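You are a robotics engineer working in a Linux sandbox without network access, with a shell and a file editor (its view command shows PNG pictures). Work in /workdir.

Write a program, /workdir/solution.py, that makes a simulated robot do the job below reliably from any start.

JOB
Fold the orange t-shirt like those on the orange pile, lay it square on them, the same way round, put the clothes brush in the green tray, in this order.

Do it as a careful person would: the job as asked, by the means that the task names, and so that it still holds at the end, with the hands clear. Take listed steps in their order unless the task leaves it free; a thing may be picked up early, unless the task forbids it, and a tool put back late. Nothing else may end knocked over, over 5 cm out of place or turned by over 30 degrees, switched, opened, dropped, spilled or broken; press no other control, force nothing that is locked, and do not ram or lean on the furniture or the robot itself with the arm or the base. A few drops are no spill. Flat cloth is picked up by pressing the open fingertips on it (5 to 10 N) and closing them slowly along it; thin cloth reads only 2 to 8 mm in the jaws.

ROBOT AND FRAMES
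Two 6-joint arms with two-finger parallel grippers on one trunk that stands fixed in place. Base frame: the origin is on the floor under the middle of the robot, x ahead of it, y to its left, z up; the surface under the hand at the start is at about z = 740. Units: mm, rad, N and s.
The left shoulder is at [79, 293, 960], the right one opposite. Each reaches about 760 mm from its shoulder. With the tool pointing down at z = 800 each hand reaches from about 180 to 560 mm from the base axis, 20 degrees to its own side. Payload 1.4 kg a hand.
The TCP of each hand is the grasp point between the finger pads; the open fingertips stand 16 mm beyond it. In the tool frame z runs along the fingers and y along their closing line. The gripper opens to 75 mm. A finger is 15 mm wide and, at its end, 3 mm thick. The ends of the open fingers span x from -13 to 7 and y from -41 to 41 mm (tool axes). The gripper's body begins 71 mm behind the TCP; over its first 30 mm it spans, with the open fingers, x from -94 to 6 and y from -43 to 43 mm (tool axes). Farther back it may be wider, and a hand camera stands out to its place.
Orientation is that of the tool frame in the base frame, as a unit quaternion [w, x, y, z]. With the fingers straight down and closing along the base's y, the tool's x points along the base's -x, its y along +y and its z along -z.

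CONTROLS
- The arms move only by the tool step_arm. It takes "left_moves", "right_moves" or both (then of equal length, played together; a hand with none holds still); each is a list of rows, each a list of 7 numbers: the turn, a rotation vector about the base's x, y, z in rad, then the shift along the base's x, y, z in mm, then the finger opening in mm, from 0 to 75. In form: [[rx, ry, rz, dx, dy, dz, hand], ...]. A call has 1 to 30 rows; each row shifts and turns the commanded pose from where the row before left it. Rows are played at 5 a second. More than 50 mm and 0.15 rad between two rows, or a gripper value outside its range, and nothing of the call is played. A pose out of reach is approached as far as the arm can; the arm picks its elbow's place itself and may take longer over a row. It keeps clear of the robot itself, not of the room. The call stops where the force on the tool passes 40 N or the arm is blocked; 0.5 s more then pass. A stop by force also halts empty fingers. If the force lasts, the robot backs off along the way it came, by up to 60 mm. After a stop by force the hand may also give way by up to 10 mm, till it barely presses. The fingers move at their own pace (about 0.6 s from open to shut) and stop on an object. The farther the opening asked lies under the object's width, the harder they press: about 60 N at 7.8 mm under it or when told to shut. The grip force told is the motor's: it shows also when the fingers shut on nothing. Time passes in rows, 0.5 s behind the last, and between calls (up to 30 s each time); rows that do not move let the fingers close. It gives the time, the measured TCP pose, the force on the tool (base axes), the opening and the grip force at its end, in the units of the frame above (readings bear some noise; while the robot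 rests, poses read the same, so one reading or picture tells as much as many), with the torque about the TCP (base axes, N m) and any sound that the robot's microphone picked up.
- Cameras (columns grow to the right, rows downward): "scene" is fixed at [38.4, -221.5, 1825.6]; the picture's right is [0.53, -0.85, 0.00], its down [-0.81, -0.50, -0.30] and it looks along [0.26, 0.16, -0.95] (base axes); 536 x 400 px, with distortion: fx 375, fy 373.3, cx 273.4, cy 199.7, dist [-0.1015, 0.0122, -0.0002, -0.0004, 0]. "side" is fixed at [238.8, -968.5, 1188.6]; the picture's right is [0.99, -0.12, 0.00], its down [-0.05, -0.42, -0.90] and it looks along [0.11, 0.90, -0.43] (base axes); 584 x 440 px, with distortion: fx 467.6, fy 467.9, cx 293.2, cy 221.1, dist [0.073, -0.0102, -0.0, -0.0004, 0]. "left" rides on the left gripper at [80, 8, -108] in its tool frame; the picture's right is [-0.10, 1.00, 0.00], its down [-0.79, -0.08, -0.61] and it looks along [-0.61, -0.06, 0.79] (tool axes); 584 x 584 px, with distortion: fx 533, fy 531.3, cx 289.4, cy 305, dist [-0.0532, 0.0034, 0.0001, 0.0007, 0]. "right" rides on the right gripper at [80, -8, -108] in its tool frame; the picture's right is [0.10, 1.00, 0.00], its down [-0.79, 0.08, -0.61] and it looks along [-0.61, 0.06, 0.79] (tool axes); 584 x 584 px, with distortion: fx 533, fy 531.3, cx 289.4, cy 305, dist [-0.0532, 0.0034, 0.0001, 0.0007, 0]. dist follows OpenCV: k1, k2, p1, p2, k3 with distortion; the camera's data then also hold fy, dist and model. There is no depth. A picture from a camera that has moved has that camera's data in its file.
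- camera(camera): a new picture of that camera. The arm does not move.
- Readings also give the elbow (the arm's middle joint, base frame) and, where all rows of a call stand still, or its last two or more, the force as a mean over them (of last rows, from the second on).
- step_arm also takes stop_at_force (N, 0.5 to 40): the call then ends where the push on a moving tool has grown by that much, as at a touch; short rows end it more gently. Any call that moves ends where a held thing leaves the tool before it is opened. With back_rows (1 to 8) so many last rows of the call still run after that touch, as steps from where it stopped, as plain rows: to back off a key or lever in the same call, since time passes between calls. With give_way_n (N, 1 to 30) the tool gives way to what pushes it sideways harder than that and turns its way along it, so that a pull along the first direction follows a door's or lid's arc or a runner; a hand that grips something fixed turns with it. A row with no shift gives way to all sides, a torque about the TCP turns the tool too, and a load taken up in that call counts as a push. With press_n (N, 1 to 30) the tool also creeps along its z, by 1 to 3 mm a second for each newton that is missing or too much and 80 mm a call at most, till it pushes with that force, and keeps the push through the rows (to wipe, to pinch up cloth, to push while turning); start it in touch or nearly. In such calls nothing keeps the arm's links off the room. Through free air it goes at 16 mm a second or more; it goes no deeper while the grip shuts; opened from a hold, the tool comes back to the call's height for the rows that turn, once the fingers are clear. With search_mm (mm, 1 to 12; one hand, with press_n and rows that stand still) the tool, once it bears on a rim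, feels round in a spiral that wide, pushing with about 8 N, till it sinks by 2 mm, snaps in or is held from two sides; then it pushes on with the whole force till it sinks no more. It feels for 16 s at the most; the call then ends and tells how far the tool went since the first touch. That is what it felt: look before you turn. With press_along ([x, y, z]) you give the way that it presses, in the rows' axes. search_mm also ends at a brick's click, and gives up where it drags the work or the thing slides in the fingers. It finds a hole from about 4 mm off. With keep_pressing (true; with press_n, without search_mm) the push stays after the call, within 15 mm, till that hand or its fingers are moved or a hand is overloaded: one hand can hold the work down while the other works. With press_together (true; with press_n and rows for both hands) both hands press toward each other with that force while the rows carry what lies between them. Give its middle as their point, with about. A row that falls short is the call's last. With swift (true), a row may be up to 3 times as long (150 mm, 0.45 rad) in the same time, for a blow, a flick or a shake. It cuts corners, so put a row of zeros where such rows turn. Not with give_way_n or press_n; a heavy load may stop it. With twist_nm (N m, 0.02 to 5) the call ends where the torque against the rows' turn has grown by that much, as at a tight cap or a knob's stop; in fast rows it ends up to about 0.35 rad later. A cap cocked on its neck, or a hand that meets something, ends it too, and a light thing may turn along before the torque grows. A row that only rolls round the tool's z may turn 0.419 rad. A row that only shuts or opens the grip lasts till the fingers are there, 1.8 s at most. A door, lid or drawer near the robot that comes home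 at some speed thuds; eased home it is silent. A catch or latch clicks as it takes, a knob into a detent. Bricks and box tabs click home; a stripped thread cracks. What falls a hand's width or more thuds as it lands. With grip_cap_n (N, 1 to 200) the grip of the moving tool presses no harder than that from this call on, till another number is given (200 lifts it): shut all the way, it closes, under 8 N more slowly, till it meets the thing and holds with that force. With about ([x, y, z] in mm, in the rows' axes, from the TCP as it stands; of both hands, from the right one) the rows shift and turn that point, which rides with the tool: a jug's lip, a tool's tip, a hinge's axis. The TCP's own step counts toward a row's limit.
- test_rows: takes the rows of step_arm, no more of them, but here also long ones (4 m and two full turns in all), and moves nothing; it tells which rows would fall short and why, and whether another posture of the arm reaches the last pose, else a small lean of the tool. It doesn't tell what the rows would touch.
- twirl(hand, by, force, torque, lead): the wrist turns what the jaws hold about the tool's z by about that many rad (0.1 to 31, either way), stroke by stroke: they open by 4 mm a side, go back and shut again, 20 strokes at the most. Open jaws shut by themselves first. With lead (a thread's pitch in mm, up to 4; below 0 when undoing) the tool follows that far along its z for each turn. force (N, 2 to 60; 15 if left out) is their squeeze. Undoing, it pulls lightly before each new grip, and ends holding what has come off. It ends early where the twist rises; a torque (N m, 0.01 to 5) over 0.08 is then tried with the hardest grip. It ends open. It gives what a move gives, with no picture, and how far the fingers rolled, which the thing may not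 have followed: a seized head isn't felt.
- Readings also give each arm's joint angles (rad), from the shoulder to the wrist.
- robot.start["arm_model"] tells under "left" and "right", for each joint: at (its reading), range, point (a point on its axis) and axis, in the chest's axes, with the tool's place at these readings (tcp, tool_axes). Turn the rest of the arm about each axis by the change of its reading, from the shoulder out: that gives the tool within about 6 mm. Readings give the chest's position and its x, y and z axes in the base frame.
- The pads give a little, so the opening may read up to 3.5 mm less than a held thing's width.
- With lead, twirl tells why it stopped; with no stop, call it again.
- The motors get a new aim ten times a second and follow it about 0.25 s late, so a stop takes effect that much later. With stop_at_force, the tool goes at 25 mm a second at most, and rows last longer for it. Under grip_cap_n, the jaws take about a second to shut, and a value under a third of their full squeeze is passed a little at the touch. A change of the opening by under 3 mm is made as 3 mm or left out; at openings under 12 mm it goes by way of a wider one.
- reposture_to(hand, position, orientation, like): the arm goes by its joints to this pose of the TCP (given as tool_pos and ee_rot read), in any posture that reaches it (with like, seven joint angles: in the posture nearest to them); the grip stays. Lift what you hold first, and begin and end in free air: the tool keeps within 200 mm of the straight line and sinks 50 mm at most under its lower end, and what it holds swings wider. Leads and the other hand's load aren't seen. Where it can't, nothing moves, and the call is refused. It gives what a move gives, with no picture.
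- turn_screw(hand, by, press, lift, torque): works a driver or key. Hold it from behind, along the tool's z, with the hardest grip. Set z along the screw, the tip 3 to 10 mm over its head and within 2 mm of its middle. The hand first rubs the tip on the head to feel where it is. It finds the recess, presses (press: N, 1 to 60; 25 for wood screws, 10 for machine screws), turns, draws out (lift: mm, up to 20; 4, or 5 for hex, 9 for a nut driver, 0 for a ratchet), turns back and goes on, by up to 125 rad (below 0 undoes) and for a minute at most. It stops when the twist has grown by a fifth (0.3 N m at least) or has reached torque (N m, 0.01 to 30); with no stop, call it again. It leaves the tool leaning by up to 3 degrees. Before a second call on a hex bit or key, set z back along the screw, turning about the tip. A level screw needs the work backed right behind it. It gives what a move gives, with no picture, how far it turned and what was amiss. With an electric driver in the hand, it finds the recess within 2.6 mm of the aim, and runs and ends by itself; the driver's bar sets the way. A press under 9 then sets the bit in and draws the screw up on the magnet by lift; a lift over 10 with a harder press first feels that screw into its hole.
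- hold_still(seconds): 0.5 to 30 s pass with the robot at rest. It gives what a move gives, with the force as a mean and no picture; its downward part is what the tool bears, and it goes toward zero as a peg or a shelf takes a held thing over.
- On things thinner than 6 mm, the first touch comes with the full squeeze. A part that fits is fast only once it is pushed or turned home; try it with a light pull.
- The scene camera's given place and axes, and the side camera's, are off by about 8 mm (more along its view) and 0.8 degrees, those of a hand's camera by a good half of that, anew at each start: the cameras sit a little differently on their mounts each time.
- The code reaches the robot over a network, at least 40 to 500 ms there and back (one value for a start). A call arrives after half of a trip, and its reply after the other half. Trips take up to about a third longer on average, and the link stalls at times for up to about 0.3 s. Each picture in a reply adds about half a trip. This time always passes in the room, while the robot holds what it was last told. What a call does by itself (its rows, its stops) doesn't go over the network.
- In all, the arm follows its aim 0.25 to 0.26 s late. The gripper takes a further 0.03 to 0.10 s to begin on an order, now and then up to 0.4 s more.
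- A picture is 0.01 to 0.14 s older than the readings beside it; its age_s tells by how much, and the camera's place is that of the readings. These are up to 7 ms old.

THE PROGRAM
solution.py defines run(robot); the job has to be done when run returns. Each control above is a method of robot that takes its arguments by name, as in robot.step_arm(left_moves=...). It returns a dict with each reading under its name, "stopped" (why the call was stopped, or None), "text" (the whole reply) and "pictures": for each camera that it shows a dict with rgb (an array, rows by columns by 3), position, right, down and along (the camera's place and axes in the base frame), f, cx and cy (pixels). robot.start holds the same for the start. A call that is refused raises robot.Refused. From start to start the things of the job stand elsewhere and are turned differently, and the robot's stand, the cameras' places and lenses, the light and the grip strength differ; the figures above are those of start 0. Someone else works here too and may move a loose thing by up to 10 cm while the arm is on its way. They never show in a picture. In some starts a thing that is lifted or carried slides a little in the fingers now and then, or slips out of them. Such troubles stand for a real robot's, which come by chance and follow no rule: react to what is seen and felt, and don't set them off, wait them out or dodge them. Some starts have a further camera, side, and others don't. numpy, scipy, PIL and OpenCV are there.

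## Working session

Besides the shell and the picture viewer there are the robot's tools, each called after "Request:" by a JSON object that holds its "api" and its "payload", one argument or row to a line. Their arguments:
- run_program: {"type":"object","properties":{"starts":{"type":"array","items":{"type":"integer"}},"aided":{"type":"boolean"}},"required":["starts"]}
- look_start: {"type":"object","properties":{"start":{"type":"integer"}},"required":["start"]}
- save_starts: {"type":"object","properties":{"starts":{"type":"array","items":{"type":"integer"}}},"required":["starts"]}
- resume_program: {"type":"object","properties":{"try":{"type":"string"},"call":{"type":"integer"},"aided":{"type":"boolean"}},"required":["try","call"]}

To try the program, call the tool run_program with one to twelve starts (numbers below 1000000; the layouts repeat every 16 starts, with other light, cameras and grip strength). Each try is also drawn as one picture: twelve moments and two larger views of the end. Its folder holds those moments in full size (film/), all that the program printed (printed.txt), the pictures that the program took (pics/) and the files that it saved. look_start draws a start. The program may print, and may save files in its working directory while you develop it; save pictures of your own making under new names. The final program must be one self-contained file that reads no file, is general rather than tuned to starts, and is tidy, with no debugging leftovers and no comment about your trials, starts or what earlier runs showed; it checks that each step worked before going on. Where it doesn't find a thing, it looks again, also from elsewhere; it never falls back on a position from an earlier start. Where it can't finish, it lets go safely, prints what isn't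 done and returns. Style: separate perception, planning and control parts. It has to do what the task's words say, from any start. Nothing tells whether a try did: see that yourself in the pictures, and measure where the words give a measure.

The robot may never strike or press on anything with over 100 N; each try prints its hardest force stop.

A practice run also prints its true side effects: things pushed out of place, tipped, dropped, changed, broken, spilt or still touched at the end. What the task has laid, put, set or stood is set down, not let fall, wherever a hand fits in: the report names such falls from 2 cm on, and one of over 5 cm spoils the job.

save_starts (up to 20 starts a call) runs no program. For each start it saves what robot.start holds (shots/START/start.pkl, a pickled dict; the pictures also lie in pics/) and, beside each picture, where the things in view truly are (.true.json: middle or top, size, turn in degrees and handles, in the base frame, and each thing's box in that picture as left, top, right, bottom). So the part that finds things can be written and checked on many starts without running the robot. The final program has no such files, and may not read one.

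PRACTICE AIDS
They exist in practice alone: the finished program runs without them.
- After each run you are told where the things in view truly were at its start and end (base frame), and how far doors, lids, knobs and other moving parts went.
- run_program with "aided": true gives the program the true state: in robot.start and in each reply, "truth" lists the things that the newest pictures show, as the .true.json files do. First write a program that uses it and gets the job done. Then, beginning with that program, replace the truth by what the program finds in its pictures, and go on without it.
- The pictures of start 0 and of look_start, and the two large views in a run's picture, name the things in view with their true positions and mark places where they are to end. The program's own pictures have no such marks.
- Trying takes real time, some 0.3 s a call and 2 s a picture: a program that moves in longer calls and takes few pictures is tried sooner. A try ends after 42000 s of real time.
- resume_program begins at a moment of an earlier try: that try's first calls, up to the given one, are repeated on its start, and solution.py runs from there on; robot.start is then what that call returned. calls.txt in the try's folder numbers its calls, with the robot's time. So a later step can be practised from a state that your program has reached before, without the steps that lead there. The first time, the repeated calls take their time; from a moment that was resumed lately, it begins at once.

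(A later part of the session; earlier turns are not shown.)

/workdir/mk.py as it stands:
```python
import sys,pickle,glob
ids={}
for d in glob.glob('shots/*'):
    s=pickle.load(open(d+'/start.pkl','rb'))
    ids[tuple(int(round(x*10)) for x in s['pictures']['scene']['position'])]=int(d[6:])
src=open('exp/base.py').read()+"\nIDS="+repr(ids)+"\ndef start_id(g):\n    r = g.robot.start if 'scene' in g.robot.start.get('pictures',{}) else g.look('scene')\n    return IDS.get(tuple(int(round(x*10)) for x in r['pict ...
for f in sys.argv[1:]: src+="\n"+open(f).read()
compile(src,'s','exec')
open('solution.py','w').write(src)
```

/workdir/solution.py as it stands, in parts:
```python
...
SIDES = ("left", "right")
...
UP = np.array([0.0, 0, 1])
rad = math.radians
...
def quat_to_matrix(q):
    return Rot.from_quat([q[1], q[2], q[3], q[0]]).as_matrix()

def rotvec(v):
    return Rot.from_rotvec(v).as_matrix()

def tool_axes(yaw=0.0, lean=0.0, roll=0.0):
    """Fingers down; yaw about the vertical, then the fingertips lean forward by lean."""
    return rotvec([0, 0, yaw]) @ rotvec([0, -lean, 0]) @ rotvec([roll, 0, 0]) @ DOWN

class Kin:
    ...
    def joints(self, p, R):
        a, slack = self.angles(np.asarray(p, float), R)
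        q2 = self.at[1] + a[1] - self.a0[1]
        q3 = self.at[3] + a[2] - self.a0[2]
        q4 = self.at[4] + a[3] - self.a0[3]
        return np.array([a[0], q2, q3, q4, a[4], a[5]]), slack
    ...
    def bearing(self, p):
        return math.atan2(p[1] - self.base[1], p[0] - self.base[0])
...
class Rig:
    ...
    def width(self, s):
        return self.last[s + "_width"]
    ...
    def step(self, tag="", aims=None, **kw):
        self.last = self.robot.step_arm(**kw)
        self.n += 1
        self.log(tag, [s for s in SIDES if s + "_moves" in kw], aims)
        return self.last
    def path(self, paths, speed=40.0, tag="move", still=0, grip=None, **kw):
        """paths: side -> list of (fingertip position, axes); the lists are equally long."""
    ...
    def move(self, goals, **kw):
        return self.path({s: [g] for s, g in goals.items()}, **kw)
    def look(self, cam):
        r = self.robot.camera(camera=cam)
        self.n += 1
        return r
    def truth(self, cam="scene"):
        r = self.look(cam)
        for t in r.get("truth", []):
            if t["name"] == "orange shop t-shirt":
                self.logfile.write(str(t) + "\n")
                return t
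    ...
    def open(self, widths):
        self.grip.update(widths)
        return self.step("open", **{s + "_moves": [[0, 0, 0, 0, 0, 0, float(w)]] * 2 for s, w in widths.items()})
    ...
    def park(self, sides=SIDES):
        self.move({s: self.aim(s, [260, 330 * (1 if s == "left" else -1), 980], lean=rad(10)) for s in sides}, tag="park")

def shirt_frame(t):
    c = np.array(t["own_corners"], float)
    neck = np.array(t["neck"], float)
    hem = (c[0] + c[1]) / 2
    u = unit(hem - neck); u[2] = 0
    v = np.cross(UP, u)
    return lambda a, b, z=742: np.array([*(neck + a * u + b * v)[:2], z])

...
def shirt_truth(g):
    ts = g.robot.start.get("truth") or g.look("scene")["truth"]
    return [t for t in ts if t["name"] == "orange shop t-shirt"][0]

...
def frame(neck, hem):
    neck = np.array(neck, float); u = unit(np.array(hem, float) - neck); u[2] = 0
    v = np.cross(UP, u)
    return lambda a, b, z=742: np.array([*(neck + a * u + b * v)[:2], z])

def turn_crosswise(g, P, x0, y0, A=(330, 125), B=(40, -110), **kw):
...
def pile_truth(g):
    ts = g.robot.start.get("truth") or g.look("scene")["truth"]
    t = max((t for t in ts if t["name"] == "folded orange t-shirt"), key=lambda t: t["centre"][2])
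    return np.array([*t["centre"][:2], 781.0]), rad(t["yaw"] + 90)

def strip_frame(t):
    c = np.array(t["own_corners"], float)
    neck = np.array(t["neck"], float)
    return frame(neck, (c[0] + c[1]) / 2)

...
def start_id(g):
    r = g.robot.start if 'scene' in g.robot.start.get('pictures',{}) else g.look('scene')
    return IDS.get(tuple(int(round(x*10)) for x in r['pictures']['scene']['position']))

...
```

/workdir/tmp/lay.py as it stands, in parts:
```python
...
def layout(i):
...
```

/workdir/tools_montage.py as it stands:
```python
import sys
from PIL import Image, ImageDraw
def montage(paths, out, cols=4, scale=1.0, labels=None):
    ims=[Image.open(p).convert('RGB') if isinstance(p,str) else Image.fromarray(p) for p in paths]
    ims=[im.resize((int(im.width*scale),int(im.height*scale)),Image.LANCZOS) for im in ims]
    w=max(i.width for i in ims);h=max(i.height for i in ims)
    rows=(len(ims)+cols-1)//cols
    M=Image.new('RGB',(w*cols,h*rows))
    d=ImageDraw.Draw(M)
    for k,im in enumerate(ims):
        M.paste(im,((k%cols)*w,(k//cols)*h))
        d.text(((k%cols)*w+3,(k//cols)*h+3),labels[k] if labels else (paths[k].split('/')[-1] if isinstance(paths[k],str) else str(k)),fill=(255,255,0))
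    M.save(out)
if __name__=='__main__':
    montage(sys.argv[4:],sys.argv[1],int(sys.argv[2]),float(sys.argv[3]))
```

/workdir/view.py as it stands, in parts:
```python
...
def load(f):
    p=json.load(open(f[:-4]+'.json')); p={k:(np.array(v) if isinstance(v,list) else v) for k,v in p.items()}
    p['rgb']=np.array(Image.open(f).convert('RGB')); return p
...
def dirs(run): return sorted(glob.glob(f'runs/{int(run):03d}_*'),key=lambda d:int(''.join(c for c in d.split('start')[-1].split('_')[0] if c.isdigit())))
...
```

```bash
cd /workdir
cat > exp/lib2.py <<'E'
from scipy.optimize import least_squares
HAND_POINTS = np.array([[92, 0, -108], [100, 0, -125], [-94, 43, -71], [-94, -43, -71], [6, 43, -71], [6, -43, -71]], float)

def margins(k, tip, R, floor=740.0):
    p = tip - 16 * R[:, 2]
    q, slack = k.joints(p, R)
    low = (HAND_POINTS @ R[2]) + p[2] - floor - 12
    return np.array([slack - 4, 200 * (1.50 - abs(q[3])), 200 * (1.45 - abs(q[4])), 200 * (2.0 - abs(q[5])), 200 * (3.0 - q[2]), 200 * (2.0 - q[1]), 200 * (q[1] + 1.4), *low])

def fit(k, tip, yaw, lean=0.0, roll=0.0, w=(1.0, 0.3, 1.0), want=8.0):
    """(yaw, lean, roll) nearest to the wished ones that reaches tip."""
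    x0 = np.array([yaw, lean, roll]); w = np.array(w)
    def res(x):
        return np.r_[w * (x - x0), 0.2 * np.maximum(0, want - margins(k, tip, tool_axes(*x)))]
    if not res(x0).any():
        return x0
    b = k.bearing(tip)
    starts = [np.array([np.clip(yaw, b - 1.8, b + 1.8), lean, roll]), np.array([np.clip(yaw, b - 0.8, b + 0.8), 0.7, 0.0])]
    return min((least_squares(res, s, max_nfev=40) for s in starts), key=lambda r: r.cost).x

def pose(g, s, tip, yaw, lean=0.0, roll=0.0, **kw):
    tip = np.array(tip, float)
    return tip, tool_axes(*fit(g.kin[s], tip, yaw, lean, roll, **kw))

def heading(P):
    u = P(1, 0) - P(0, 0)
    return math.atan2(u[1], u[0]) % (2 * math.pi) if u[0] < 0 else math.atan2(u[1], u[0])

def placed(c, th, a0=190):
    u = np.array([math.cos(th), math.sin(th), 0]); c = np.array([c[0], c[1], 742.0])
    return frame(c - a0 * u, c + a0 * u)

def swing(g, P, c1, th1, pts, press=4, opening=0, speed=12, follow=1.0, top=744):
    """Press on the cloth and slide it so that its middle comes to c1, hem heading th1."""
    c0, th0 = P(190, 0), heading(P)
    c1 = np.array([c1[0], c1[1], 742.0])
    ang = th1 - th0
    fs = np.linspace(0, 1, 9)
    tips = {s: [placed(c0 + (c1 - c0) * f, th0 + ang * f)(*pts[s], top) for f in fs] for s in pts}
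    ways = {}
    for s in pts:
        mid = g.kin[s].bearing(tips[s][4])
        ways[s] = [pose(g, s, t, mid + follow * ang * (f - 0.5), rad(10), w=(0.5, 0.15, 0.5)) for t, f in zip(tips[s], fs)]
    g.path({s: [(lambda t: pose(g, s, t, g.kin[s].bearing(t), 0.2))(ways[s][0][0] + [0, 0, 90]), (ways[s][0][0] + [0, 0, 25], ways[s][0][1]), (ways[s][0][0] + [0, 0, 5], ways[s][0][1])] for s in pts}, grip={s: opening for s in pts}, tag="approach")
    kw = dict(press_n=press, press_along=[0, 0, -1])
    g.step("press", **{s + "_moves": [[0, 0, 0, 0, 0, 0, float(opening)]] * 5 for s in pts}, **kw)
    dz = {s: np.array([0, 0, g.tip(s)[2] - top]) for s in pts}
    g.path({s: [(t + dz[s], R) for t, R in ways[s][1:]] for s in pts}, speed=speed, tag="swing", **kw)
    g.move({s: (g.tip(s) + [0, 0, 25], None) for s in pts}, speed=15, tag="up")
    g.move({s: (lambda t: pose(g, s, t, g.kin[s].bearing(t), 0.2))(g.tip(s) + [0, 0, 70]) for s in pts}, tag="up")
    return placed(c1, th1)

def pinch2(g, goals, opening=45, press=9, low=4, lean=0.0):
    """goals: side -> (point, yaw); returns side -> (yaw, lean, roll)"""
    X = {s: fit(g.kin[s], p, y, lean, w=(1.0, 0.3, 3.0)) for s, (p, y) in goals.items()}
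    print("pinch", {s[0]: np.round(np.degrees(x - [goals[s][1], 0, 0])).tolist() for s, x in X.items()}, end=" ")
    g.path({s: [pose(g, s, p + [0, 0, 70], *X[s]), pose(g, s, p + [0, 0, 30], *X[s]), (p + [0, 0, low], tool_axes(*X[s]))] for s, (p, y) in goals.items()}, grip={s: opening for s in goals}, tag="approach")
    n = math.ceil(opening / 5)
    rows = {s + "_moves": [[0, 0, 0, 0, 0, 0, float(x)] for x in [opening] * 2 + list(np.linspace(opening, 0, n + 1)[1:]) + [0] * 2] for s in goals}
    g.grip.update({s: 0.0 for s in goals})
    g.step("pinch", **rows, press_n=press, press_along=[0, 0, -1])
    print([g.width(s) for s in goals])
    return X

def let_go(g, X, opening=30, away=(0, 0, 90)):
    g.open({s: opening for s in X})
    g.path({s: [pose(g, s, g.tip(s) + np.array(away) * f, *X[s], w=(1, 0.3, 0.5)) for f in (0.3, 1)] for s in X}, speed=30, tag="up")

def fold2(g, P, sign, b=74, h=180, d_in=165, d_out=40, opening=45, a=(362, 30), **kw):
    hands = {"left": a[0], "right": a[1]}
    th = heading(P)
    yaw = {"left": th - math.pi, "right": th}
    X = pinch2(g, {s: (P(hands[s], sign * b), yaw[s]) for s in SIDES}, opening, **kw)
    def at(s, d, z):
        return pose(g, s, P(hands[s], sign * (b + d), 742 + z), *X[s], w=(1, 0.3, 0.5))
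    g.path({s: [at(s, -d_in * (1 - math.cos(rad(d))), h * math.sin(rad(d))) for d in range(15, 91, 15)] for s in SIDES}, speed=30, still=2, tag="lift")
    g.path({s: [at(s, -d_in + (d_in + d_out) * f, h + (8 - h) * f) for f in np.linspace(0, 1, 7)[1:]] for s in SIDES}, speed=16, tag="lay")
    let_go(g, X)
    shift = (P(0, sign) - P(0, 0)) * d_out
    return lambda a, b, z=742: P(a, b, z) + shift

def half_fold(g, P, pile, af=192, b=72, opening=50, press=10, L=205, start=105, end=-95, lean=28, peek=True, zend=14):
    th0 = heading(P)
    pts = {"left": -b, "right": b}
    X = pinch2(g, {"left": (P(af, -b), th0 - 1.5 * math.pi), "right": (P(af, b), th0 - 0.5 * math.pi)}, opening, press, low=8, lean=rad(lean))
    c0 = P(af, 0)
    pc, th1 = pile
    d = np.array([math.cos(th1), math.sin(th1), 0])
    ang = th1 + math.pi - th0
    def at(s, c, f):
        return pose(g, s, c + rotvec([0, 0, ang * f]) @ (P(af, pts[s]) - c0), X[s][0] + ang * f, rad(lean), w=(1, 0.3, 0.7))
    top = 781 + L + 15
    g.path({s: [at(s, c0 + UP * z, 0) for z in np.linspace(20, top - 742, 6)] for s in pts}, speed=25, still=2, tag="lift")
    if peek: g.look("side")
    ca = c0 + UP * (top - 742)
    c1 = pc + d * start + UP * (L + 15)
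    g.path({s: [at(s, ca + (c1 - ca) * f, min(1, 1.5 * f)) for f in np.linspace(0, 1, 10)[1:]] for s in pts}, speed=22, still=3, tag="carry")
    if peek: g.look("side")
    c1 = c1 - UP * 15
    c2 = pc + d * end + UP * zend
    g.path({s: [at(s, c1 + (c2 - c1) * f, 1) for f in np.linspace(0, 1, 8)] for s in pts}, speed=14, tag="lay")
    if peek: g.look("side")
    let_go(g, {s: np.array([X[s][0] + ang, rad(lean), 0]) for s in pts}, 40)

def park2(g):
    g.move({s: pose(g, s, [250, 420 * (1 if s == "left" else -1) - 90, 1000], rad(30) * (1 if s == "left" else -1) - rad(20), rad(10)) for s in SIDES}, tag="park")
E
cat > exp/e7.py <<'E'
def run(robot):
    g = Rig(robot)
    t = shirt_truth(g)
    P = shirt_frame(t)
    pile = pile_truth(g)
    k = start_id(g) // 16
    yc = t["centre"][1]
    v = [dict(press=3), dict(press=6), dict(press=3, opening=40), dict(press=6, opening=60)][k % 4]
    if k < 4:
        P = swing(g, P, (500, yc - 15), math.pi / 2, {"left": (320, 110), "right": (50, -100)}, **v)
    else:
        P = turn_crosswise(g, P, 500, yc - 15)
    g.park(); P = strip_frame(g.truth())
    P = fold2(g, P, 1)
    P = fold2(g, P, -1)
    g.park(); P = strip_frame(g.truth())
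    P = swing(g, P, (470, yc - 60), rad(165), {"left": (330, 30), "right": (60, -30)}, top=750, **v)
    g.park(); P = strip_frame(g.truth())
    half_fold(g, P, pile, b=[72, 72, 62, 80][k % 4], opening=[50, 40, 50, 50][k % 4] if k < 4 else [60, 45, 45, 35][k % 4])
    park2(g); g.truth()
    g.look("side")
E
python3 mk.py exp/lib2.py exp/e7.py && cat > tmp/dry.py <<'E'
"""dry run: kinematic fake robot"""
import sys,pickle,json,importlib.util,numpy as np,time
from scipy.spatial.transform import Rotation as Rot
sys.path.insert(0,'tmp'); from lay import layout
spec=importlib.util.spec_from_file_location('sol','solution.py'); S=importlib.util.module_from_spec(spec); spec.loader.exec_module(S)
class Fake:
    def __init__(s,i):
        s.start=pickle.load(open(f'shots/{i}/start.pkl','rb')); s.start['truth']=list(layout(i%16).values()); s.st=dict(s.start); s.st['text']='';s.st['stopped']=None
    def step_arm(s,**kw):
        st=dict(s.st)
        for side in S.SIDES:
            rows=kw.get(side+'_moves') or []
            assert len(rows)<=30
            for r in rows:
                assert np.linalg.norm(r[:3])<=0.15 and np.linalg.norm(r[3:6])<=50,r
                st[side+'_tool_pos']=np.array(st[side+'_tool_pos'])+r[3:6]
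                q=Rot.from_matrix(S.rotvec(r[:3])@S.quat_to_matrix(st[side+'_ee_rot'])).as_quat(); st[side+'_ee_rot']=[q[3],*q[:3]]
                st[side+'_width']=r[6]
        st['clock']+=0.2*max(len(kw.get(x+'_moves') or []) for x in S.SIDES)+0.9
        s.st=st; return st
    def camera(s,camera): return s.st
if __name__=='__main__':
    import os; 
    last={}
    def wrap(f):
        def w(*a,**k):
            last['P']=f(*a,**k); return last['P']
        return w
    for n in ('swing','fold2','turn_crosswise'): setattr(S,n,wrap(getattr(S,n)))
    S.strip_frame=lambda t:last['P']
    for i in map(int,sys.argv[1:]):
        t0=time.time(); print('---',i); r=Fake(i); S.run(r); print('clock',round(r.st['clock']),'cpu',round(time.time()-t0,1))
    os.remove('log.txt')
E
python3 tmp/dry.py 0 64 3 4 8 14 15 7
```

```text
--- 0
pinch {'l': [0.0, 0.0, 0.0], 'r': [0.0, 0.0, 0.0]} [0.0, 0.0]
pinch {'l': [0.0, 0.0, 0.0], 'r': [0.0, 0.0, 0.0]} [0.0, 0.0]
pinch {'l': [0.0, 28.0, 0.0], 'r': [0.0, 28.0, 0.0]} [0.0, 0.0]
clock 109 cpu 1.6
--- 64
grab [0.0, 0.0] pinch {'l': [0.0, 0.0, 0.0], 'r': [0.0, 0.0, 0.0]} [0.0, 0.0]
pinch {'l': [0.0, 0.0, 0.0], 'r': [0.0, 0.0, 0.0]} [0.0, 0.0]
pinch {'l': [0.0, 28.0, 0.0], 'r': [0.0, 28.0, 0.0]} [0.0, 0.0]
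clock 108 cpu 1.6
--- 3
pinch {'l': [0.0, 0.0, 0.0], 'r': [0.0, 0.0, 0.0]} [0.0, 0.0]
pinch {'l': [0.0, 0.0, 0.0], 'r': [-1.0, 27.0, -0.0]} [0.0, 0.0]
pinch {'l': [0.0, 28.0, 0.0], 'r': [0.0, 28.0, 0.0]} [0.0, 0.0]
clock 112 cpu 1.8
--- 4
pinch {'l': [0.0, 0.0, 0.0], 'r': [0.0, 0.0, 0.0]} [0.0, 0.0]
pinch {'l': [0.0, 0.0, 0.0], 'r': [0.0, 0.0, 0.0]} [0.0, 0.0]
pinch {'l': [0.0, 28.0, 0.0], 'r': [0.0, 28.0, 0.0]} [0.0, 0.0]
clock 112 cpu 1.8
--- 8
pinch {'l': [0.0, 0.0, 0.0], 'r': [0.0, 0.0, 0.0]} [0.0, 0.0]
pinch {'l': [0.0, 0.0, 0.0], 'r': [0.0, 0.0, 0.0]} [0.0, 0.0]
pinch {'l': [0.0, 28.0, 0.0], 'r': [0.0, 28.0, 0.0]} [0.0, 0.0]
clock 110 cpu 1.6
--- 14
pinch {'l': [0.0, 0.0, 0.0], 'r': [0.0, 0.0, 0.0]} [0.0, 0.0]
pinch {'l': [0.0, 0.0, 0.0], 'r': [-0.0, 17.0, -0.0]} [0.0, 0.0]
pinch {'l': [0.0, 28.0, 0.0], 'r': [0.0, 28.0, 0.0]} [0.0, 0.0]
clock 111 cpu 1.4
--- 15
pinch {'l': [0.0, 0.0, 0.0], 'r': [0.0, 0.0, 0.0]} [0.0, 0.0]
pinch {'l': [0.0, 0.0, 0.0], 'r': [0.0, 0.0, 0.0]} [0.0, 0.0]
pinch {'l': [0.0, 28.0, 0.0], 'r': [0.0, 28.0, 0.0]} [0.0, 0.0]
clock 108 cpu 1.7
--- 7
pinch {'l': [0.0, 0.0, 0.0], 'r': [0.0, 0.0, 0.0]} [0.0, 0.0]
pinch {'l': [0.0, 0.0, 0.0], 'r': [-1.0, 27.0, -0.0]} [0.0, 0.0]
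pinch {'l': [0.0, 28.0, 0.0], 'r': [0.0, 28.0, 0.0]} [0.0, 0.0]
clock 111 cpu 1.7
```

Request:
{"api": "run_program", "payload": {
  "starts": [0,16,32,48,64,80,96,112],
  "aided": true
}}

```text
start 0: the program ran to its end; ended at 131 s after 41 calls; force stops 0; side effects: none; picture: runs/010_start0/film.png
truly, at the start (base frame, mm): orange shop t-shirt middle [462.0, 35.0, 742.0], its own corners (two of the hem, then the upper outer ends) [[672.0, -109.0, 742.0], [662.0, 192.0, 743.0], [353.0, 261.0, 743.0], [369.0, -199.0, 743.0]], the middle of its top edge [282.0, 29.0, 742.0], 100% lying open; clothes brush middle [363.0, 385.0, 755.0], turned -51.0 degrees; green tray top [405.0, -495.0, 744.0], turned -90.0 degrees; folded orange t-shirt middle [377.0, -326.0, 770.0], turned -76.0 degrees; folded orange t-shirt middle [384.0, -327.0, 750.0], turned -78.0 degrees
truly, at the end (base frame, mm): orange shop t-shirt middle [359.0, -344.0, 790.0], its own corners (two of the hem, then the upper outer ends) [[413.0, -229.0, 782.0], [410.0, -454.0, 763.0], [411.0, -369.0, 784.0], [425.0, -304.0, 784.0]], the middle of its top edge [463.0, -315.0, 782.0], 36% lying open; clothes brush middle [363.0, 385.0, 755.0], turned -51.0 degrees; green tray top [405.0, -495.0, 744.0], turned -90.0 degrees; green tray middle [405.0, -495.0, 750.0], turned -90.0 degrees; folded orange t-shirt middle [384.0, -327.0, 750.0], turned -78.0 degrees
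pinch {'l': [0.0, 0.0, 0.0], 'r': [0.0, 0.0, 0.0]} [4.8, 4.5]
pinch {'l': [0.0, 0.0, 0.0], 'r': [0.0, 0.0, 0.0]} [4.5, 4.2]
pinch {'l': [0.0, 28.0, 0.0], 'r': [0.0, 28.0, 0.0]} [5.0, 6.9]

start 16: the program ran to its end; ended at 123 s after 41 calls; force stops 0; side effects: none; picture: runs/010_start16/film.png
truly, at the start (base frame, mm): orange shop t-shirt middle [462.0, 35.0, 742.0], its own corners (two of the hem, then the upper outer ends) [[672.0, -109.0, 742.0], [662.0, 192.0, 743.0], [353.0, 261.0, 743.0], [369.0, -199.0, 743.0]], the middle of its top edge [282.0, 29.0, 742.0], 100% lying open; clothes brush middle [363.0, 385.0, 755.0], turned -51.0 degrees; green tray top [405.0, -495.0, 744.0], turned -90.0 degrees; folded orange t-shirt middle [377.0, -326.0, 770.0], turned -76.0 degrees; folded orange t-shirt middle [384.0, -327.0, 750.0], turned -78.0 degrees
truly, at the end (base frame, mm): orange shop t-shirt middle [356.0, -346.0, 786.0], its own corners (two of the hem, then the upper outer ends) [[380.0, -232.0, 773.0], [426.0, -451.0, 750.0], [435.0, -390.0, 782.0], [378.0, -217.0, 755.0]], the middle of its top edge [463.0, -330.0, 782.0], 39% lying open; clothes brush middle [363.0, 385.0, 755.0], turned -51.0 degrees; green tray top [405.0, -495.0, 744.0], turned -90.0 degrees; green tray middle [405.0, -495.0, 750.0], turned -90.0 degrees; folded orange t-shirt middle [377.0, -326.0, 770.0], turned -76.0 degrees; folded orange t-shirt middle [384.0, -327.0, 750.0], turned -78.0 degrees
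pinch {'l': [0.0, 0.0, 0.0], 'r': [0.0, 0.0, 0.0]} [4.1, 2.9]
pinch {'l': [0.0, 0.0, 0.0], 'r': [0.0, 0.0, 0.0]} [4.9, 3.2]
pinch {'l': [0.0, 28.0, 0.0], 'r': [0.0, 28.0, 0.0]} [3.5, 3.8]

start 32: the program ran to its end; ended at 120 s after 41 calls; force stops 0; side effects: none; picture: runs/010_start32/film.png
truly, at the start (base frame, mm): orange shop t-shirt middle [462.0, 35.0, 742.0], its own corners (two of the hem, then the upper outer ends) [[672.0, -109.0, 742.0], [662.0, 192.0, 743.0], [353.0, 261.0, 743.0], [369.0, -199.0, 743.0]], the middle of its top edge [282.0, 29.0, 742.0], 100% lying open; clothes brush middle [363.0, 385.0, 755.0], turned -51.0 degrees; green tray top [405.0, -495.0, 744.0], turned -90.0 degrees; folded orange t-shirt middle [377.0, -326.0, 770.0], turned -76.0 degrees; folded orange t-shirt middle [384.0, -327.0, 750.0], turned -78.0 degrees
truly, at the end (base frame, mm): orange shop t-shirt middle [357.0, -349.0, 790.0], its own corners (two of the hem, then the upper outer ends) [[393.0, -218.0, 776.0], [384.0, -448.0, 755.0], [432.0, -379.0, 782.0], [388.0, -302.0, 784.0]], the middle of its top edge [463.0, -314.0, 782.0], 36% lying open; clothes brush middle [363.0, 385.0, 755.0], turned -51.0 degrees; green tray top [405.0, -495.0, 744.0], turned -90.0 degrees; green tray middle [405.0, -495.0, 750.0], turned -90.0 degrees; folded orange t-shirt middle [377.0, -326.0, 770.0], turned -76.0 degrees; folded orange t-shirt middle [384.0, -327.0, 750.0], turned -78.0 degrees
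pinch {'l': [0.0, 0.0, 0.0], 'r': [0.0, 0.0, 0.0]} [4.5, 3.9]
pinch {'l': [0.0, 0.0, 0.0], 'r': [0.0, 0.0, 0.0]} [5.7, 5.1]
pinch {'l': [0.0, 28.0, 0.0], 'r': [0.0, 28.0, 0.0]} [6.6, 6.6]

start 48: the program ran to its end; ended at 124 s after 41 calls; force stops 0; side effects: none; picture: runs/010_start48/film.png
truly, at the start (base frame, mm): orange shop t-shirt middle [462.0, 35.0, 742.0], its own corners (two of the hem, then the upper outer ends) [[672.0, -109.0, 742.0], [662.0, 192.0, 743.0], [353.0, 261.0, 743.0], [369.0, -199.0, 743.0]], the middle of its top edge [282.0, 29.0, 742.0], 100% lying open; clothes brush middle [363.0, 385.0, 755.0], turned -51.0 degrees; green tray top [405.0, -495.0, 744.0], turned -90.0 degrees; folded orange t-shirt middle [377.0, -326.0, 770.0], turned -76.0 degrees; folded orange t-shirt middle [384.0, -327.0, 750.0], turned -78.0 degrees; green tray middle [405.0, -495.0, 750.0], turned -90.0 degrees
truly, at the end (base frame, mm): orange shop t-shirt middle [413.0, -406.0, 781.0], its own corners (two of the hem, then the upper outer ends) [[488.0, -365.0, 763.0], [428.0, -439.0, 742.0], [444.0, -428.0, 781.0], [510.0, -252.0, 743.0]], the middle of its top edge [496.0, -464.0, 753.0], 33% lying open; clothes brush middle [363.0, 385.0, 755.0], turned -51.0 degrees; green tray top [405.0, -495.0, 744.0], turned -90.0 degrees; green tray middle [405.0, -495.0, 750.0], turned -90.0 degrees; folded orange t-shirt middle [377.0, -326.0, 770.0], turned -76.0 degrees; folded orange t-shirt middle [384.0, -327.0, 750.0], turned -78.0 degrees
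pinch {'l': [0.0, 0.0, 0.0], 'r': [0.0, 0.0, 0.0]} [4.1, 3.6]
pinch {'l': [0.0, 0.0, 0.0], 'r': [0.0, 0.0, 0.0]} [3.8, 4.2]
pinch {'l': [0.0, 28.0, 0.0], 'r': [0.0, 28.0, 0.0]} [12.8, 6.1]

start 64: the program ran to its end; ended at 154 s after 41 calls; force stops 0; side effects: none; picture: runs/010_start64/film.png
truly, at the start (base frame, mm): orange shop t-shirt middle [462.0, 35.0, 742.0], its own corners (two of the hem, then the upper outer ends) [[672.0, -109.0, 742.0], [662.0, 192.0, 743.0], [353.0, 261.0, 743.0], [369.0, -199.0, 743.0]], the middle of its top edge [282.0, 29.0, 742.0], 100% lying open; clothes brush middle [363.0, 385.0, 755.0], turned -51.0 degrees; green tray top [405.0, -495.0, 744.0], turned -90.0 degrees; folded orange t-shirt middle [377.0, -326.0, 770.0], turned -76.0 degrees; folded orange t-shirt middle [384.0, -327.0, 750.0], turned -78.0 degrees
truly, at the end (base frame, mm): orange shop t-shirt middle [354.0, -350.0, 788.0], its own corners (two of the hem, then the upper outer ends) [[382.0, -246.0, 789.0], [395.0, -466.0, 746.0], [405.0, -367.0, 785.0], [409.0, -316.0, 782.0]], the middle of its top edge [469.0, -332.0, 782.0], 39% lying open; clothes brush middle [363.0, 385.0, 755.0], turned -51.0 degrees; green tray top [405.0, -495.0, 744.0], turned -90.0 degrees; green tray middle [405.0, -495.0, 750.0], turned -90.0 degrees
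grab [3.6, 3.6] pinch {'l': [0.0, 0.0, 0.0], 'r': [0.0, 0.0, 0.0]} [2.8, 3.2]
pinch {'l': [0.0, 0.0, 0.0], 'r': [0.0, 5.0, -0.0]} [3.6, 3.6]
pinch {'l': [0.0, 28.0, 0.0], 'r': [0.0, 28.0, 0.0]} [5.2, 6.4]

start 80: the program ran to its end; ended at 131 s after 41 calls; force stops 0; side effects: none; picture: runs/010_start80/film.png
truly, at the start (base frame, mm): orange shop t-shirt middle [462.0, 35.0, 742.0], its own corners (two of the hem, then the upper outer ends) [[672.0, -109.0, 742.0], [662.0, 192.0, 743.0], [353.0, 261.0, 743.0], [369.0, -199.0, 743.0]], the middle of its top edge [282.0, 29.0, 742.0], 100% lying open; clothes brush middle [363.0, 385.0, 755.0], turned -51.0 degrees; green tray top [405.0, -495.0, 744.0], turned -90.0 degrees; folded orange t-shirt middle [377.0, -326.0, 770.0], turned -76.0 degrees; folded orange t-shirt middle [384.0, -327.0, 750.0], turned -78.0 degrees
truly, at the end (base frame, mm): orange shop t-shirt middle [362.0, -340.0, 788.0], its own corners (two of the hem, then the upper outer ends) [[414.0, -239.0, 786.0], [410.0, -425.0, 741.0], [417.0, -374.0, 791.0], [422.0, -309.0, 787.0]], the middle of its top edge [471.0, -316.0, 782.0], 36% lying open; clothes brush middle [363.0, 385.0, 755.0], turned -51.0 degrees; green tray top [405.0, -495.0, 744.0], turned -90.0 degrees; green tray middle [405.0, -495.0, 750.0], turned -90.0 degrees; folded orange t-shirt middle [384.0, -327.0, 750.0], turned -78.0 degrees
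grab [3.1, 4.1] pinch {'l': [0.0, 0.0, 0.0], 'r': [0.0, 0.0, 0.0]} [5.1, 4.1]
pinch {'l': [0.0, 0.0, 0.0], 'r': [0.0, 2.0, -0.0]} [4.1, 3.1]
pinch {'l': [0.0, 28.0, 0.0], 'r': [0.0, 28.0, 0.0]} [5.8, 6.5]

start 96: the program ran to its end; ended at 120 s after 41 calls; force stops 0; side effects: none; picture: runs/010_start96/film.png
truly, at the start (base frame, mm): orange shop t-shirt middle [462.0, 35.0, 742.0], its own corners (two of the hem, then the upper outer ends) [[672.0, -109.0, 742.0], [662.0, 192.0, 743.0], [353.0, 261.0, 743.0], [369.0, -199.0, 743.0]], the middle of its top edge [282.0, 29.0, 742.0], 100% lying open; clothes brush middle [363.0, 385.0, 755.0], turned -51.0 degrees; green tray top [405.0, -495.0, 744.0], turned -90.0 degrees; folded orange t-shirt middle [377.0, -326.0, 770.0], turned -76.0 degrees; folded orange t-shirt middle [384.0, -327.0, 750.0], turned -78.0 degrees
truly, at the end (base frame, mm): orange shop t-shirt middle [356.0, -339.0, 789.0], its own corners (two of the hem, then the upper outer ends) [[366.0, -259.0, 791.0], [431.0, -421.0, 744.0], [416.0, -340.0, 782.0], [413.0, -302.0, 782.0]], the middle of its top edge [466.0, -311.0, 782.0], 36% lying open; clothes brush middle [363.0, 385.0, 755.0], turned -51.0 degrees; green tray top [405.0, -495.0, 744.0], turned -90.0 degrees; green tray middle [405.0, -495.0, 750.0], turned -90.0 degrees; folded orange t-shirt middle [384.0, -327.0, 750.0], turned -78.0 degrees
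grab [2.9, 4.3] pinch {'l': [0.0, 0.0, 0.0], 'r': [0.0, 0.0, 0.0]} [4.8, 4.3]
pinch {'l': [0.0, 0.0, 0.0], 'r': [0.0, 6.0, -0.0]} [2.4, 3.4]
pinch {'l': [0.0, 28.0, 0.0], 'r': [0.0, 28.0, 0.0]} [4.3, 5.5]

start 112: the program ran to its end; ended at 154 s after 41 calls; force stops 0; side effects: none; picture: runs/010_start112/film.png
truly, at the start (base frame, mm): orange shop t-shirt middle [462.0, 35.0, 742.0], its own corners (two of the hem, then the upper outer ends) [[672.0, -109.0, 742.0], [662.0, 192.0, 743.0], [353.0, 261.0, 743.0], [369.0, -199.0, 743.0]], the middle of its top edge [282.0, 29.0, 742.0], 100% lying open; clothes brush middle [363.0, 385.0, 755.0], turned -51.0 degrees; green tray top [405.0, -495.0, 744.0], turned -90.0 degrees; folded orange t-shirt middle [377.0, -326.0, 770.0], turned -76.0 degrees; folded orange t-shirt middle [384.0, -327.0, 750.0], turned -78.0 degrees; green tray middle [405.0, -495.0, 750.0], turned -90.0 degrees
truly, at the end (base frame, mm): orange shop t-shirt middle [421.0, -402.0, 784.0], its own corners (two of the hem, then the upper outer ends) [[495.0, -321.0, 757.0], [419.0, -463.0, 746.0], [444.0, -404.0, 803.0], [516.0, -265.0, 741.0]], the middle of its top edge [454.0, -415.0, 741.0], 26% lying open; clothes brush middle [363.0, 385.0, 755.0], turned -51.0 degrees; green tray top [405.0, -495.0, 744.0], turned -90.0 degrees; green tray middle [405.0, -495.0, 750.0], turned -90.0 degrees; folded orange t-shirt middle [377.0, -326.0, 770.0], turned -76.0 degrees; folded orange t-shirt middle [384.0, -327.0, 750.0], turned -78.0 degrees
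grab [2.9, 3.2] pinch {'l': [0.0, 0.0, 0.0], 'r': [0.0, 0.0, 0.0]} [5.8, 4.8]
pinch {'l': [0.0, 0.0, 0.0], 'r': [0.0, 3.0, -0.0]} [3.8, 3.5]
pinch {'l': [0.0, 28.0, 0.0], 'r': [0.0, 28.0, 0.0]} [0.0, 3.2]
```

```bash
cd /workdir && python3 view.py 10 1,2,3,4 4 && python3 -c "
from PIL import Image; im=Image.open('tmp/a.png'); print(im.size)"
```

```text
(1560, 2080)
```

View /workdir/tmp/a.png

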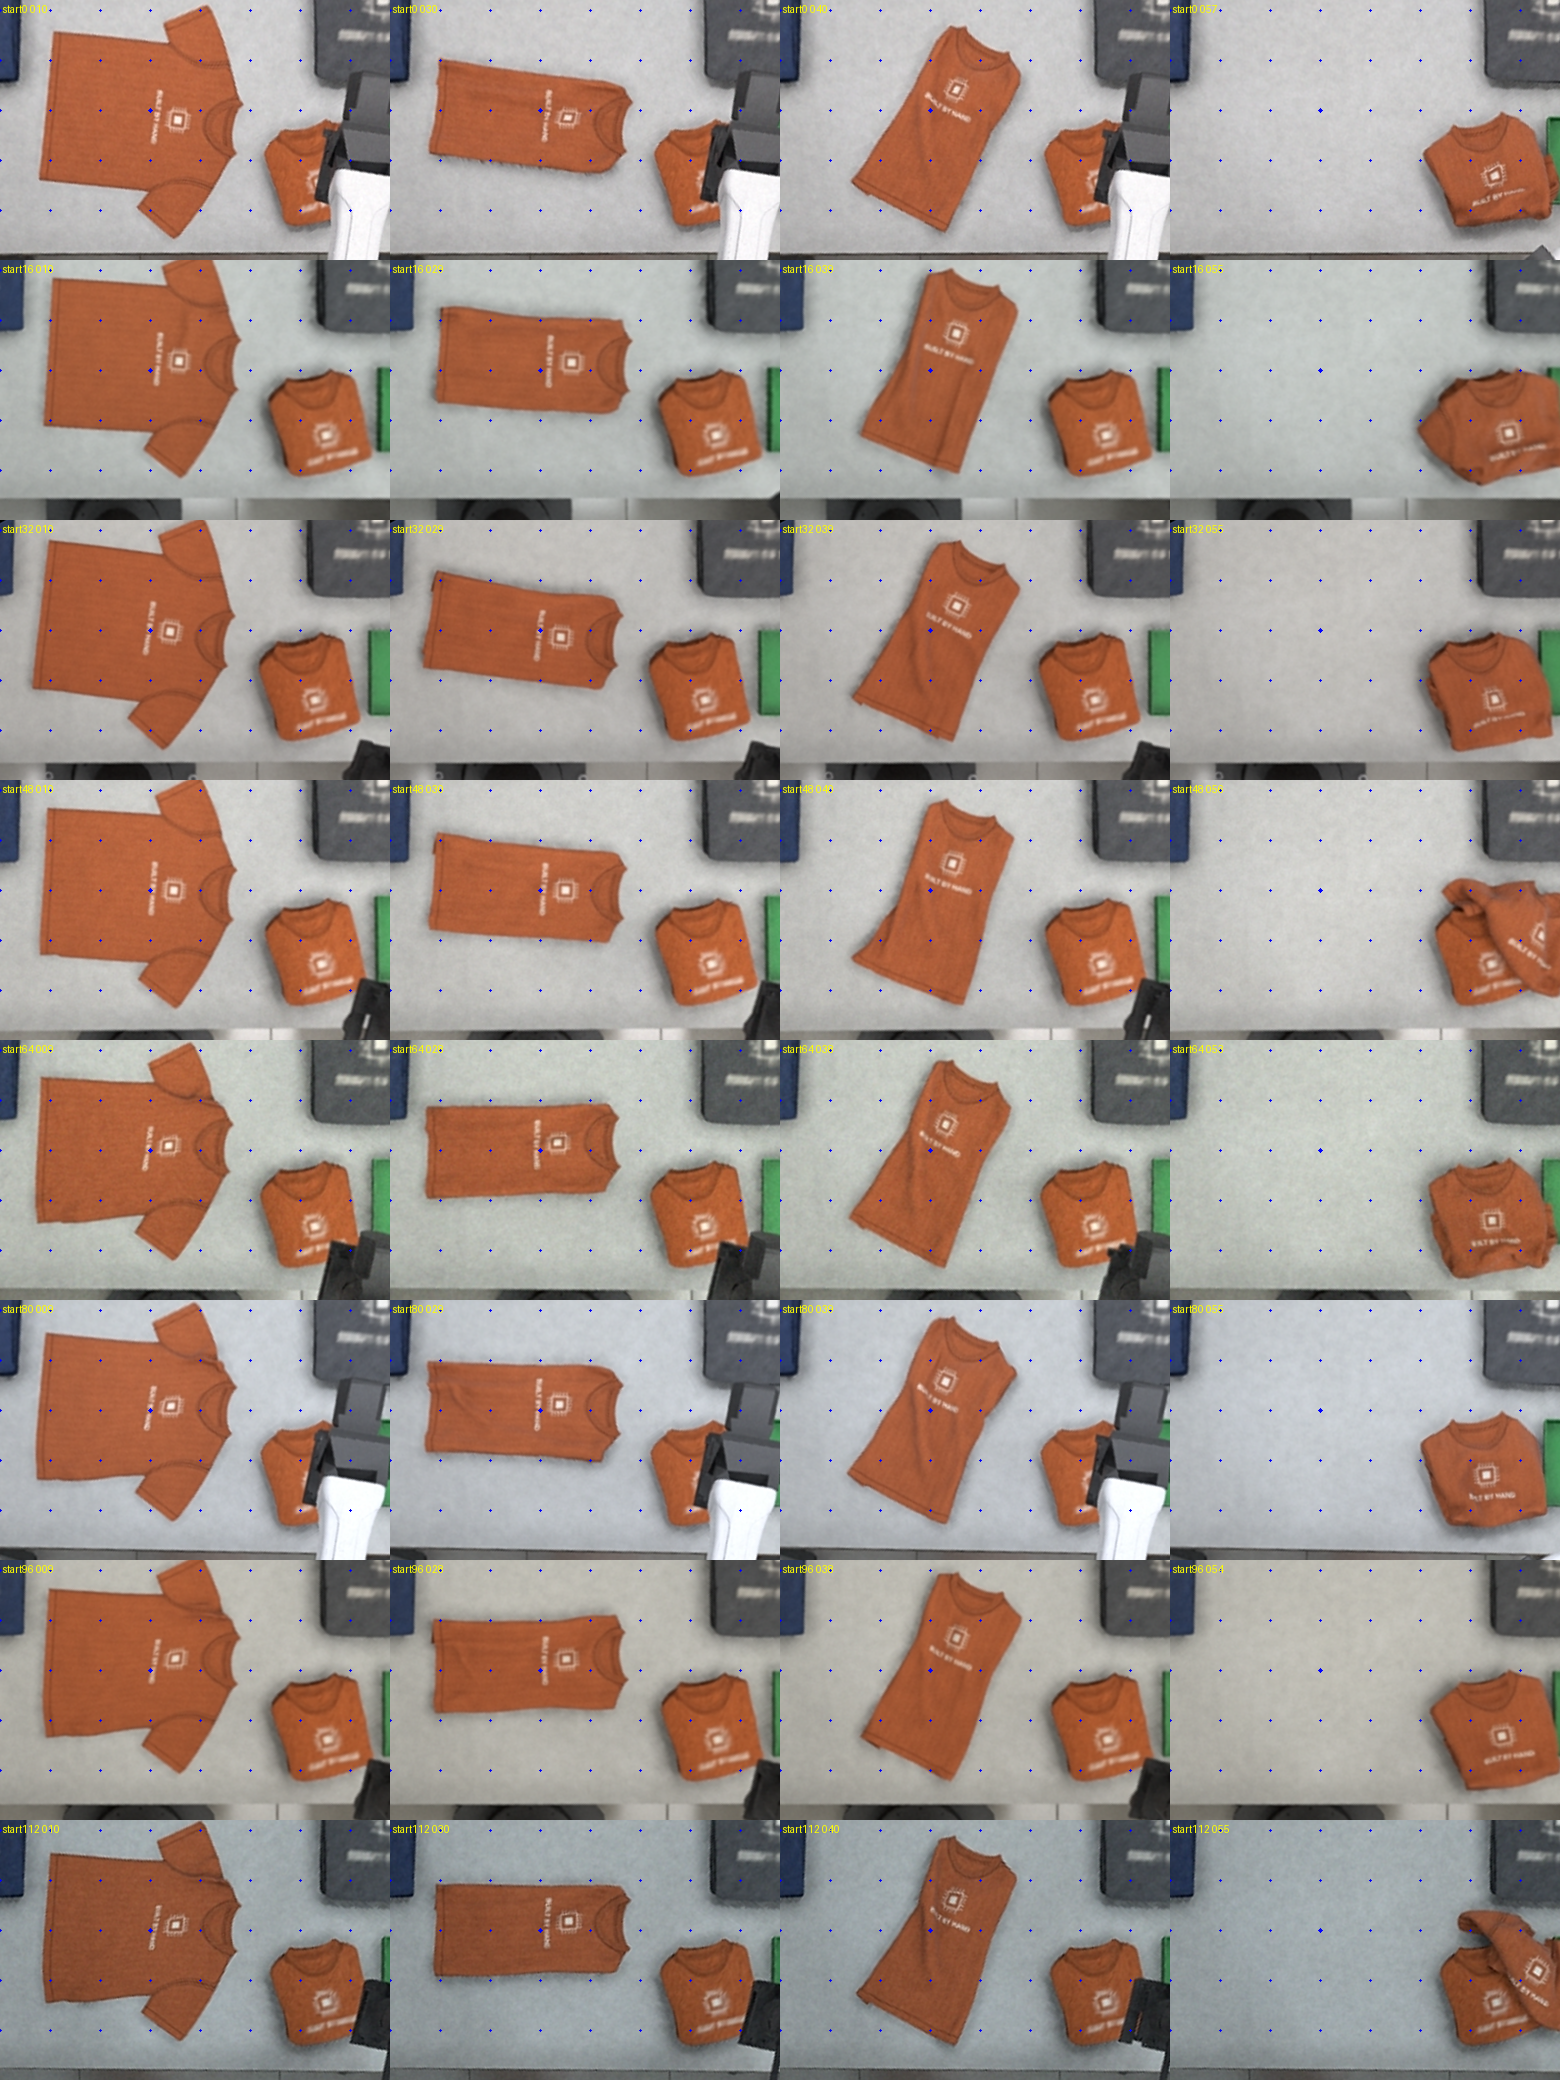

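```bash
cd /workdir
python3 - <<'E'
import glob,numpy as np
from PIL import Image
from tools_montage import montage
from view import dirs
ims=[];lab=[]
for d in dirs(10):
    fs=sorted(glob.glob(d+'/pics/*side.png'))
    if d.endswith(('48','112')): continue
    for f in fs[1:]:
        ims.append(f);lab.append(d[9:]+f[-13:-9])
print(len(ims))
montage(ims,'tmp/a.png',4,0.75,lab)
E
tail -32 runs/010_start0/log.txt | cut -c1-260
```

```text
24
[6] park t=19.8 | l tip=[259.7 329.4 981.6] err=[ 0 -1  2] 1d F=[1 0 0] w=0.0 | r tip=[ 261.5 -331.   983.6] err=[ 1 -1  4] 1d F=[ 1 -1  0] w=0.0
{'name': 'orange shop t-shirt', 'centre': [498.0, 9.0, 742.0], 'corners': [[371.0, 223.0, 743.0], [258.0, -55.0, 742.0], [712.0, -123.0, 742.0], [670.0, 193.0, 742.0]], 'top_z': 747.0, 'own_corners': [[670.0, 193.0, 742.0], [371.0, 223.0, 743.0], [258.0, -55.0
[8] approach t=24.5 | l tip=[444.7 203.3 748.5] err=[-1  0  2] 0d F=[-1  0  2] w=45.2 | r tip=[ 403.3 -124.8  748.1] err=[-2  1  2] 0d F=[-2 -1  2] w=45.4
[9] pinch t=32.5 STOP=stopped in row 10 (right hand): the held thing left the tool; the commanded pose is now th | l tip=[443.9 207.5 740.7] F=[ 0 -1  3] w=4.8 | r tip=[ 401.2 -127.4  741.9] F=[1 1 2] w=4.5
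[10] lift t=36.3 | l tip=[606.9 182.3 917.8] err=[-2 -1 -4] 1d F=[ 8 -3  2] w=2.7 | r tip=[ 567.  -147.6  918.9] err=[-2 -1 -3] 1d F=[-2  0 -2] w=2.7
[11] lay t=40.8 | l tip=[409.3 207.7 751.9] err=[3 0 2] 1d F=[ 4 -1 -2] w=2.7 | r tip=[ 368.7 -119.2  750.9] err=[3 2 1] 1d F=[ 4  2 -1] w=2.7
[12] open t=42.3 | l tip=[409.  207.6 752.3] F=[-2  0  0] w=29.7 | r tip=[ 368.  -119.1  750.6] F=[2 0 0] w=29.7
[13] up t=43.9 | l tip=[407.9 208.6 841.2] err=[-1  1 -1] 0d F=[ 0  1 -2] w=29.7 | r tip=[ 367.3 -120.   838.7] err=[-1 -1 -2] 0d F=[ 2  1 -2] w=29.7
[14] approach t=45.9 | l tip=[553.2 189.8 749.3] err=[ 1 -1  3] 0d F=[-2  0  2] w=44.7 | r tip=[ 512.8 -139.8  750.6] err=[0 0 5] 1d F=[-3 -2  2] w=44.7
[15] pinch t=55.5 | l tip=[551.9 192.2 739.5] F=[ 0 -2 11] w=4.5 | r tip=[ 509.  -142.2  740.2] F=[-6  0 10] w=4.2
[16] lift t=59.1 | l tip=[389.9 208.7 913.3] err=[ 1 -1 -9] 1d F=[ 3 -1  0] w=2.9 | r tip=[ 351.5 -116.9  912.1] err=[  3   2 -10] 1d F=[4 3 0] w=4.2
[17] lay t=63.7 | l tip=[589.5 184.6 751.1] err=[-3 -1  1] 1d F=[-5  1  0] w=2.9 | r tip=[ 550.5 -144.5  749.9] err=[-2  0  0] 1d F=[ 8  4 -2] w=4.2
[18] open t=65.6 | l tip=[589.9 184.7 752.9] F=[-7  3  2] w=30.0 | r tip=[ 552.6 -144.2  751.1] F=[-1  0  1] w=30.2
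[19] up t=67.3 | l tip=[591.8 184.4 837. ] err=[ 2  0 -6] 0d F=[-3  1 -2] w=30.0 | r tip=[ 551.8 -143.8  836.4] err=[-1  0 -5] 1d F=[ 2  1 -2] w=30.2
[20] park t=71.1 | l tip=[262.1 331.8 981.2] err=[2 2 1] 0d F=[ 0  0 -1] w=30.0 | r tip=[ 263.3 -330.   985.3] err=[3 0 5] 1d F=[ 2 -1  1] w=30.2
{'name': 'orange shop t-shirt', 'centre': [491.0, 9.0, 747.0], 'corners': [[424.0, 220.0, 753.0], [387.0, -138.0, 754.0], [526.0, -186.0, 744.0], [611.0, 195.0, 750.0]], 'top_z': 763.0, 'own_corners': [[570.0, 206.0, 742.0], [458.0, 216.0, 742.0], [461.0, -83.
[22] approach t=76.4 | l tip=[477.2 166.2 758.4] err=[-2  0  3] 0d F=[0 0 1] w=0.0 | r tip=[ 510.6 -107.6  757.5] err=[-3  0  3] 1d F=[0 0 2] w=0.0
[23] press t=78.2 | l tip=[477.  165.5 751.8] F=[0 1 2] w=0.0 | r tip=[ 510.3 -107.4  750.9] F=[0 0 1] w=0.0
[24] swing t=83.8 | l tip=[328.6 -13.5 745.3] err=[ 1  4 -7] 1d F=[0 3 6] w=0.0 | r tip=[610.1 -33.  742.4] err=[ 6 -3 -9] 2d F=[-9 -5  5] w=0.0
[25] up t=85.0 | l tip=[327.9 -17.9 766.4] err=[-1 -4 -4] 1d F=[ 2 -2 -3] w=0.0 | r tip=[604.5 -32.6 759.5] err=[-5  0 -8] 1d F=[ 1  0 -1] w=0.0
[26] up t=87.5 | l tip=[328.3 -18.4 835.9] err=[ 0 -1  0] 1d F=[ 0  1 -2] w=0.0 | r tip=[604.  -30.7 830. ] err=[0 2 0] 1d F=[-4 -3 -1] w=0.0
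[27] park t=90.9 | l tip=[259.6 331.4 980.9] err=[0 1 1] 0d F=[ 1 -1  1] w=0.0 | r tip=[ 261.6 -330.2  981.8] err=[1 0 2] 1d F=[1 0 1] w=0.0
{'name': 'orange shop t-shirt', 'centre': [485.0, -32.0, 747.0], 'corners': [[366.0, 158.0, 750.0], [265.0, -28.0, 742.0], [580.0, -181.0, 754.0], [673.0, -44.0, 756.0]], 'top_z': 767.0, 'own_corners': [[346.0, 135.0, 742.0], [280.0, 3.0, 741.0], [550.0, -97.0
[29] approach t=96.3 | l tip=[506.3  46.8 751.8] err=[0 0 2] 0d F=[2 0 1] w=49.6 | r tip=[435.7 -80.5 751.9] err=[-2  0  2] 1d F=[-3 -2  2] w=49.6
[30] pinch t=104.9 | l tip=[499.   46.9 745.4] F=[-2  3 11] w=5.0 | r tip=[441.9 -74.4 740.7] F=[-1 -3 13] w=6.9
[31] lift t=108.4 | l tip=[512.4  45.4 988.8] err=[  6  -1 -12] 2d F=[ 2 -1 -2] w=4.3 | r tip=[431.4 -85.3 993.5] err=[-6 -5 -7] 1d F=[-5 -1 -3] w=6.7
[33] carry t=114.3 | l tip=[ 460.  -230.1 1003.2] err=[-2  1  2] 1d F=[0 1 0] w=2.9 | r tip=[ 495.3 -368.8 1000.1] err=[-1  2 -1] 1d F=[-3  0 -2] w=6.6
[35] lay t=120.5 | l tip=[ 273.3 -281.4  799.7] err=[ 6 -2  5] 1d F=[-3 10  2] w=2.9 | r tip=[ 306.3 -419.8  795.6] err=[ 4 -1  1] 1d F=[4 0 0] w=6.6
[37] open t=122.6 | l tip=[ 271.3 -281.9  799.7] F=[-2  4  1] w=39.9 | r tip=[ 304.5 -420.   794.7] F=[-3 -1  2] w=39.6
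[38] up t=124.3 | l tip=[ 270.1 -280.6  884.3] err=[-1  1 -5] 1d F=[ 2 -7  0] w=39.9 | r tip=[ 304.1 -420.   885.5] err=[0 0 1] 1d F=[ 1 -2 -1] w=39.6
[39] park t=129.4 | l tip=[ 249.9  330.8 1000.8] err=[0 1 1] 1d F=[-2  0 -3] w=39.9 | r tip=[ 249.9 -511.3  998.8] err=[ 0 -1 -1] 0d F=[ 1  0 -1] w=39.6
{'name': 'orange shop t-shirt', 'centre': [359.0, -344.0, 790.0], 'corners': [[407.0, -205.0, 789.0], [268.0, -267.0, 798.0], [349.0, -474.0, 768.0], [479.0, -388.0, 780.0]], 'top_z': 820.0, 'own_corners': [[413.0, -229.0, 782.0], [410.0, -454.0, 763.0], [411.
```

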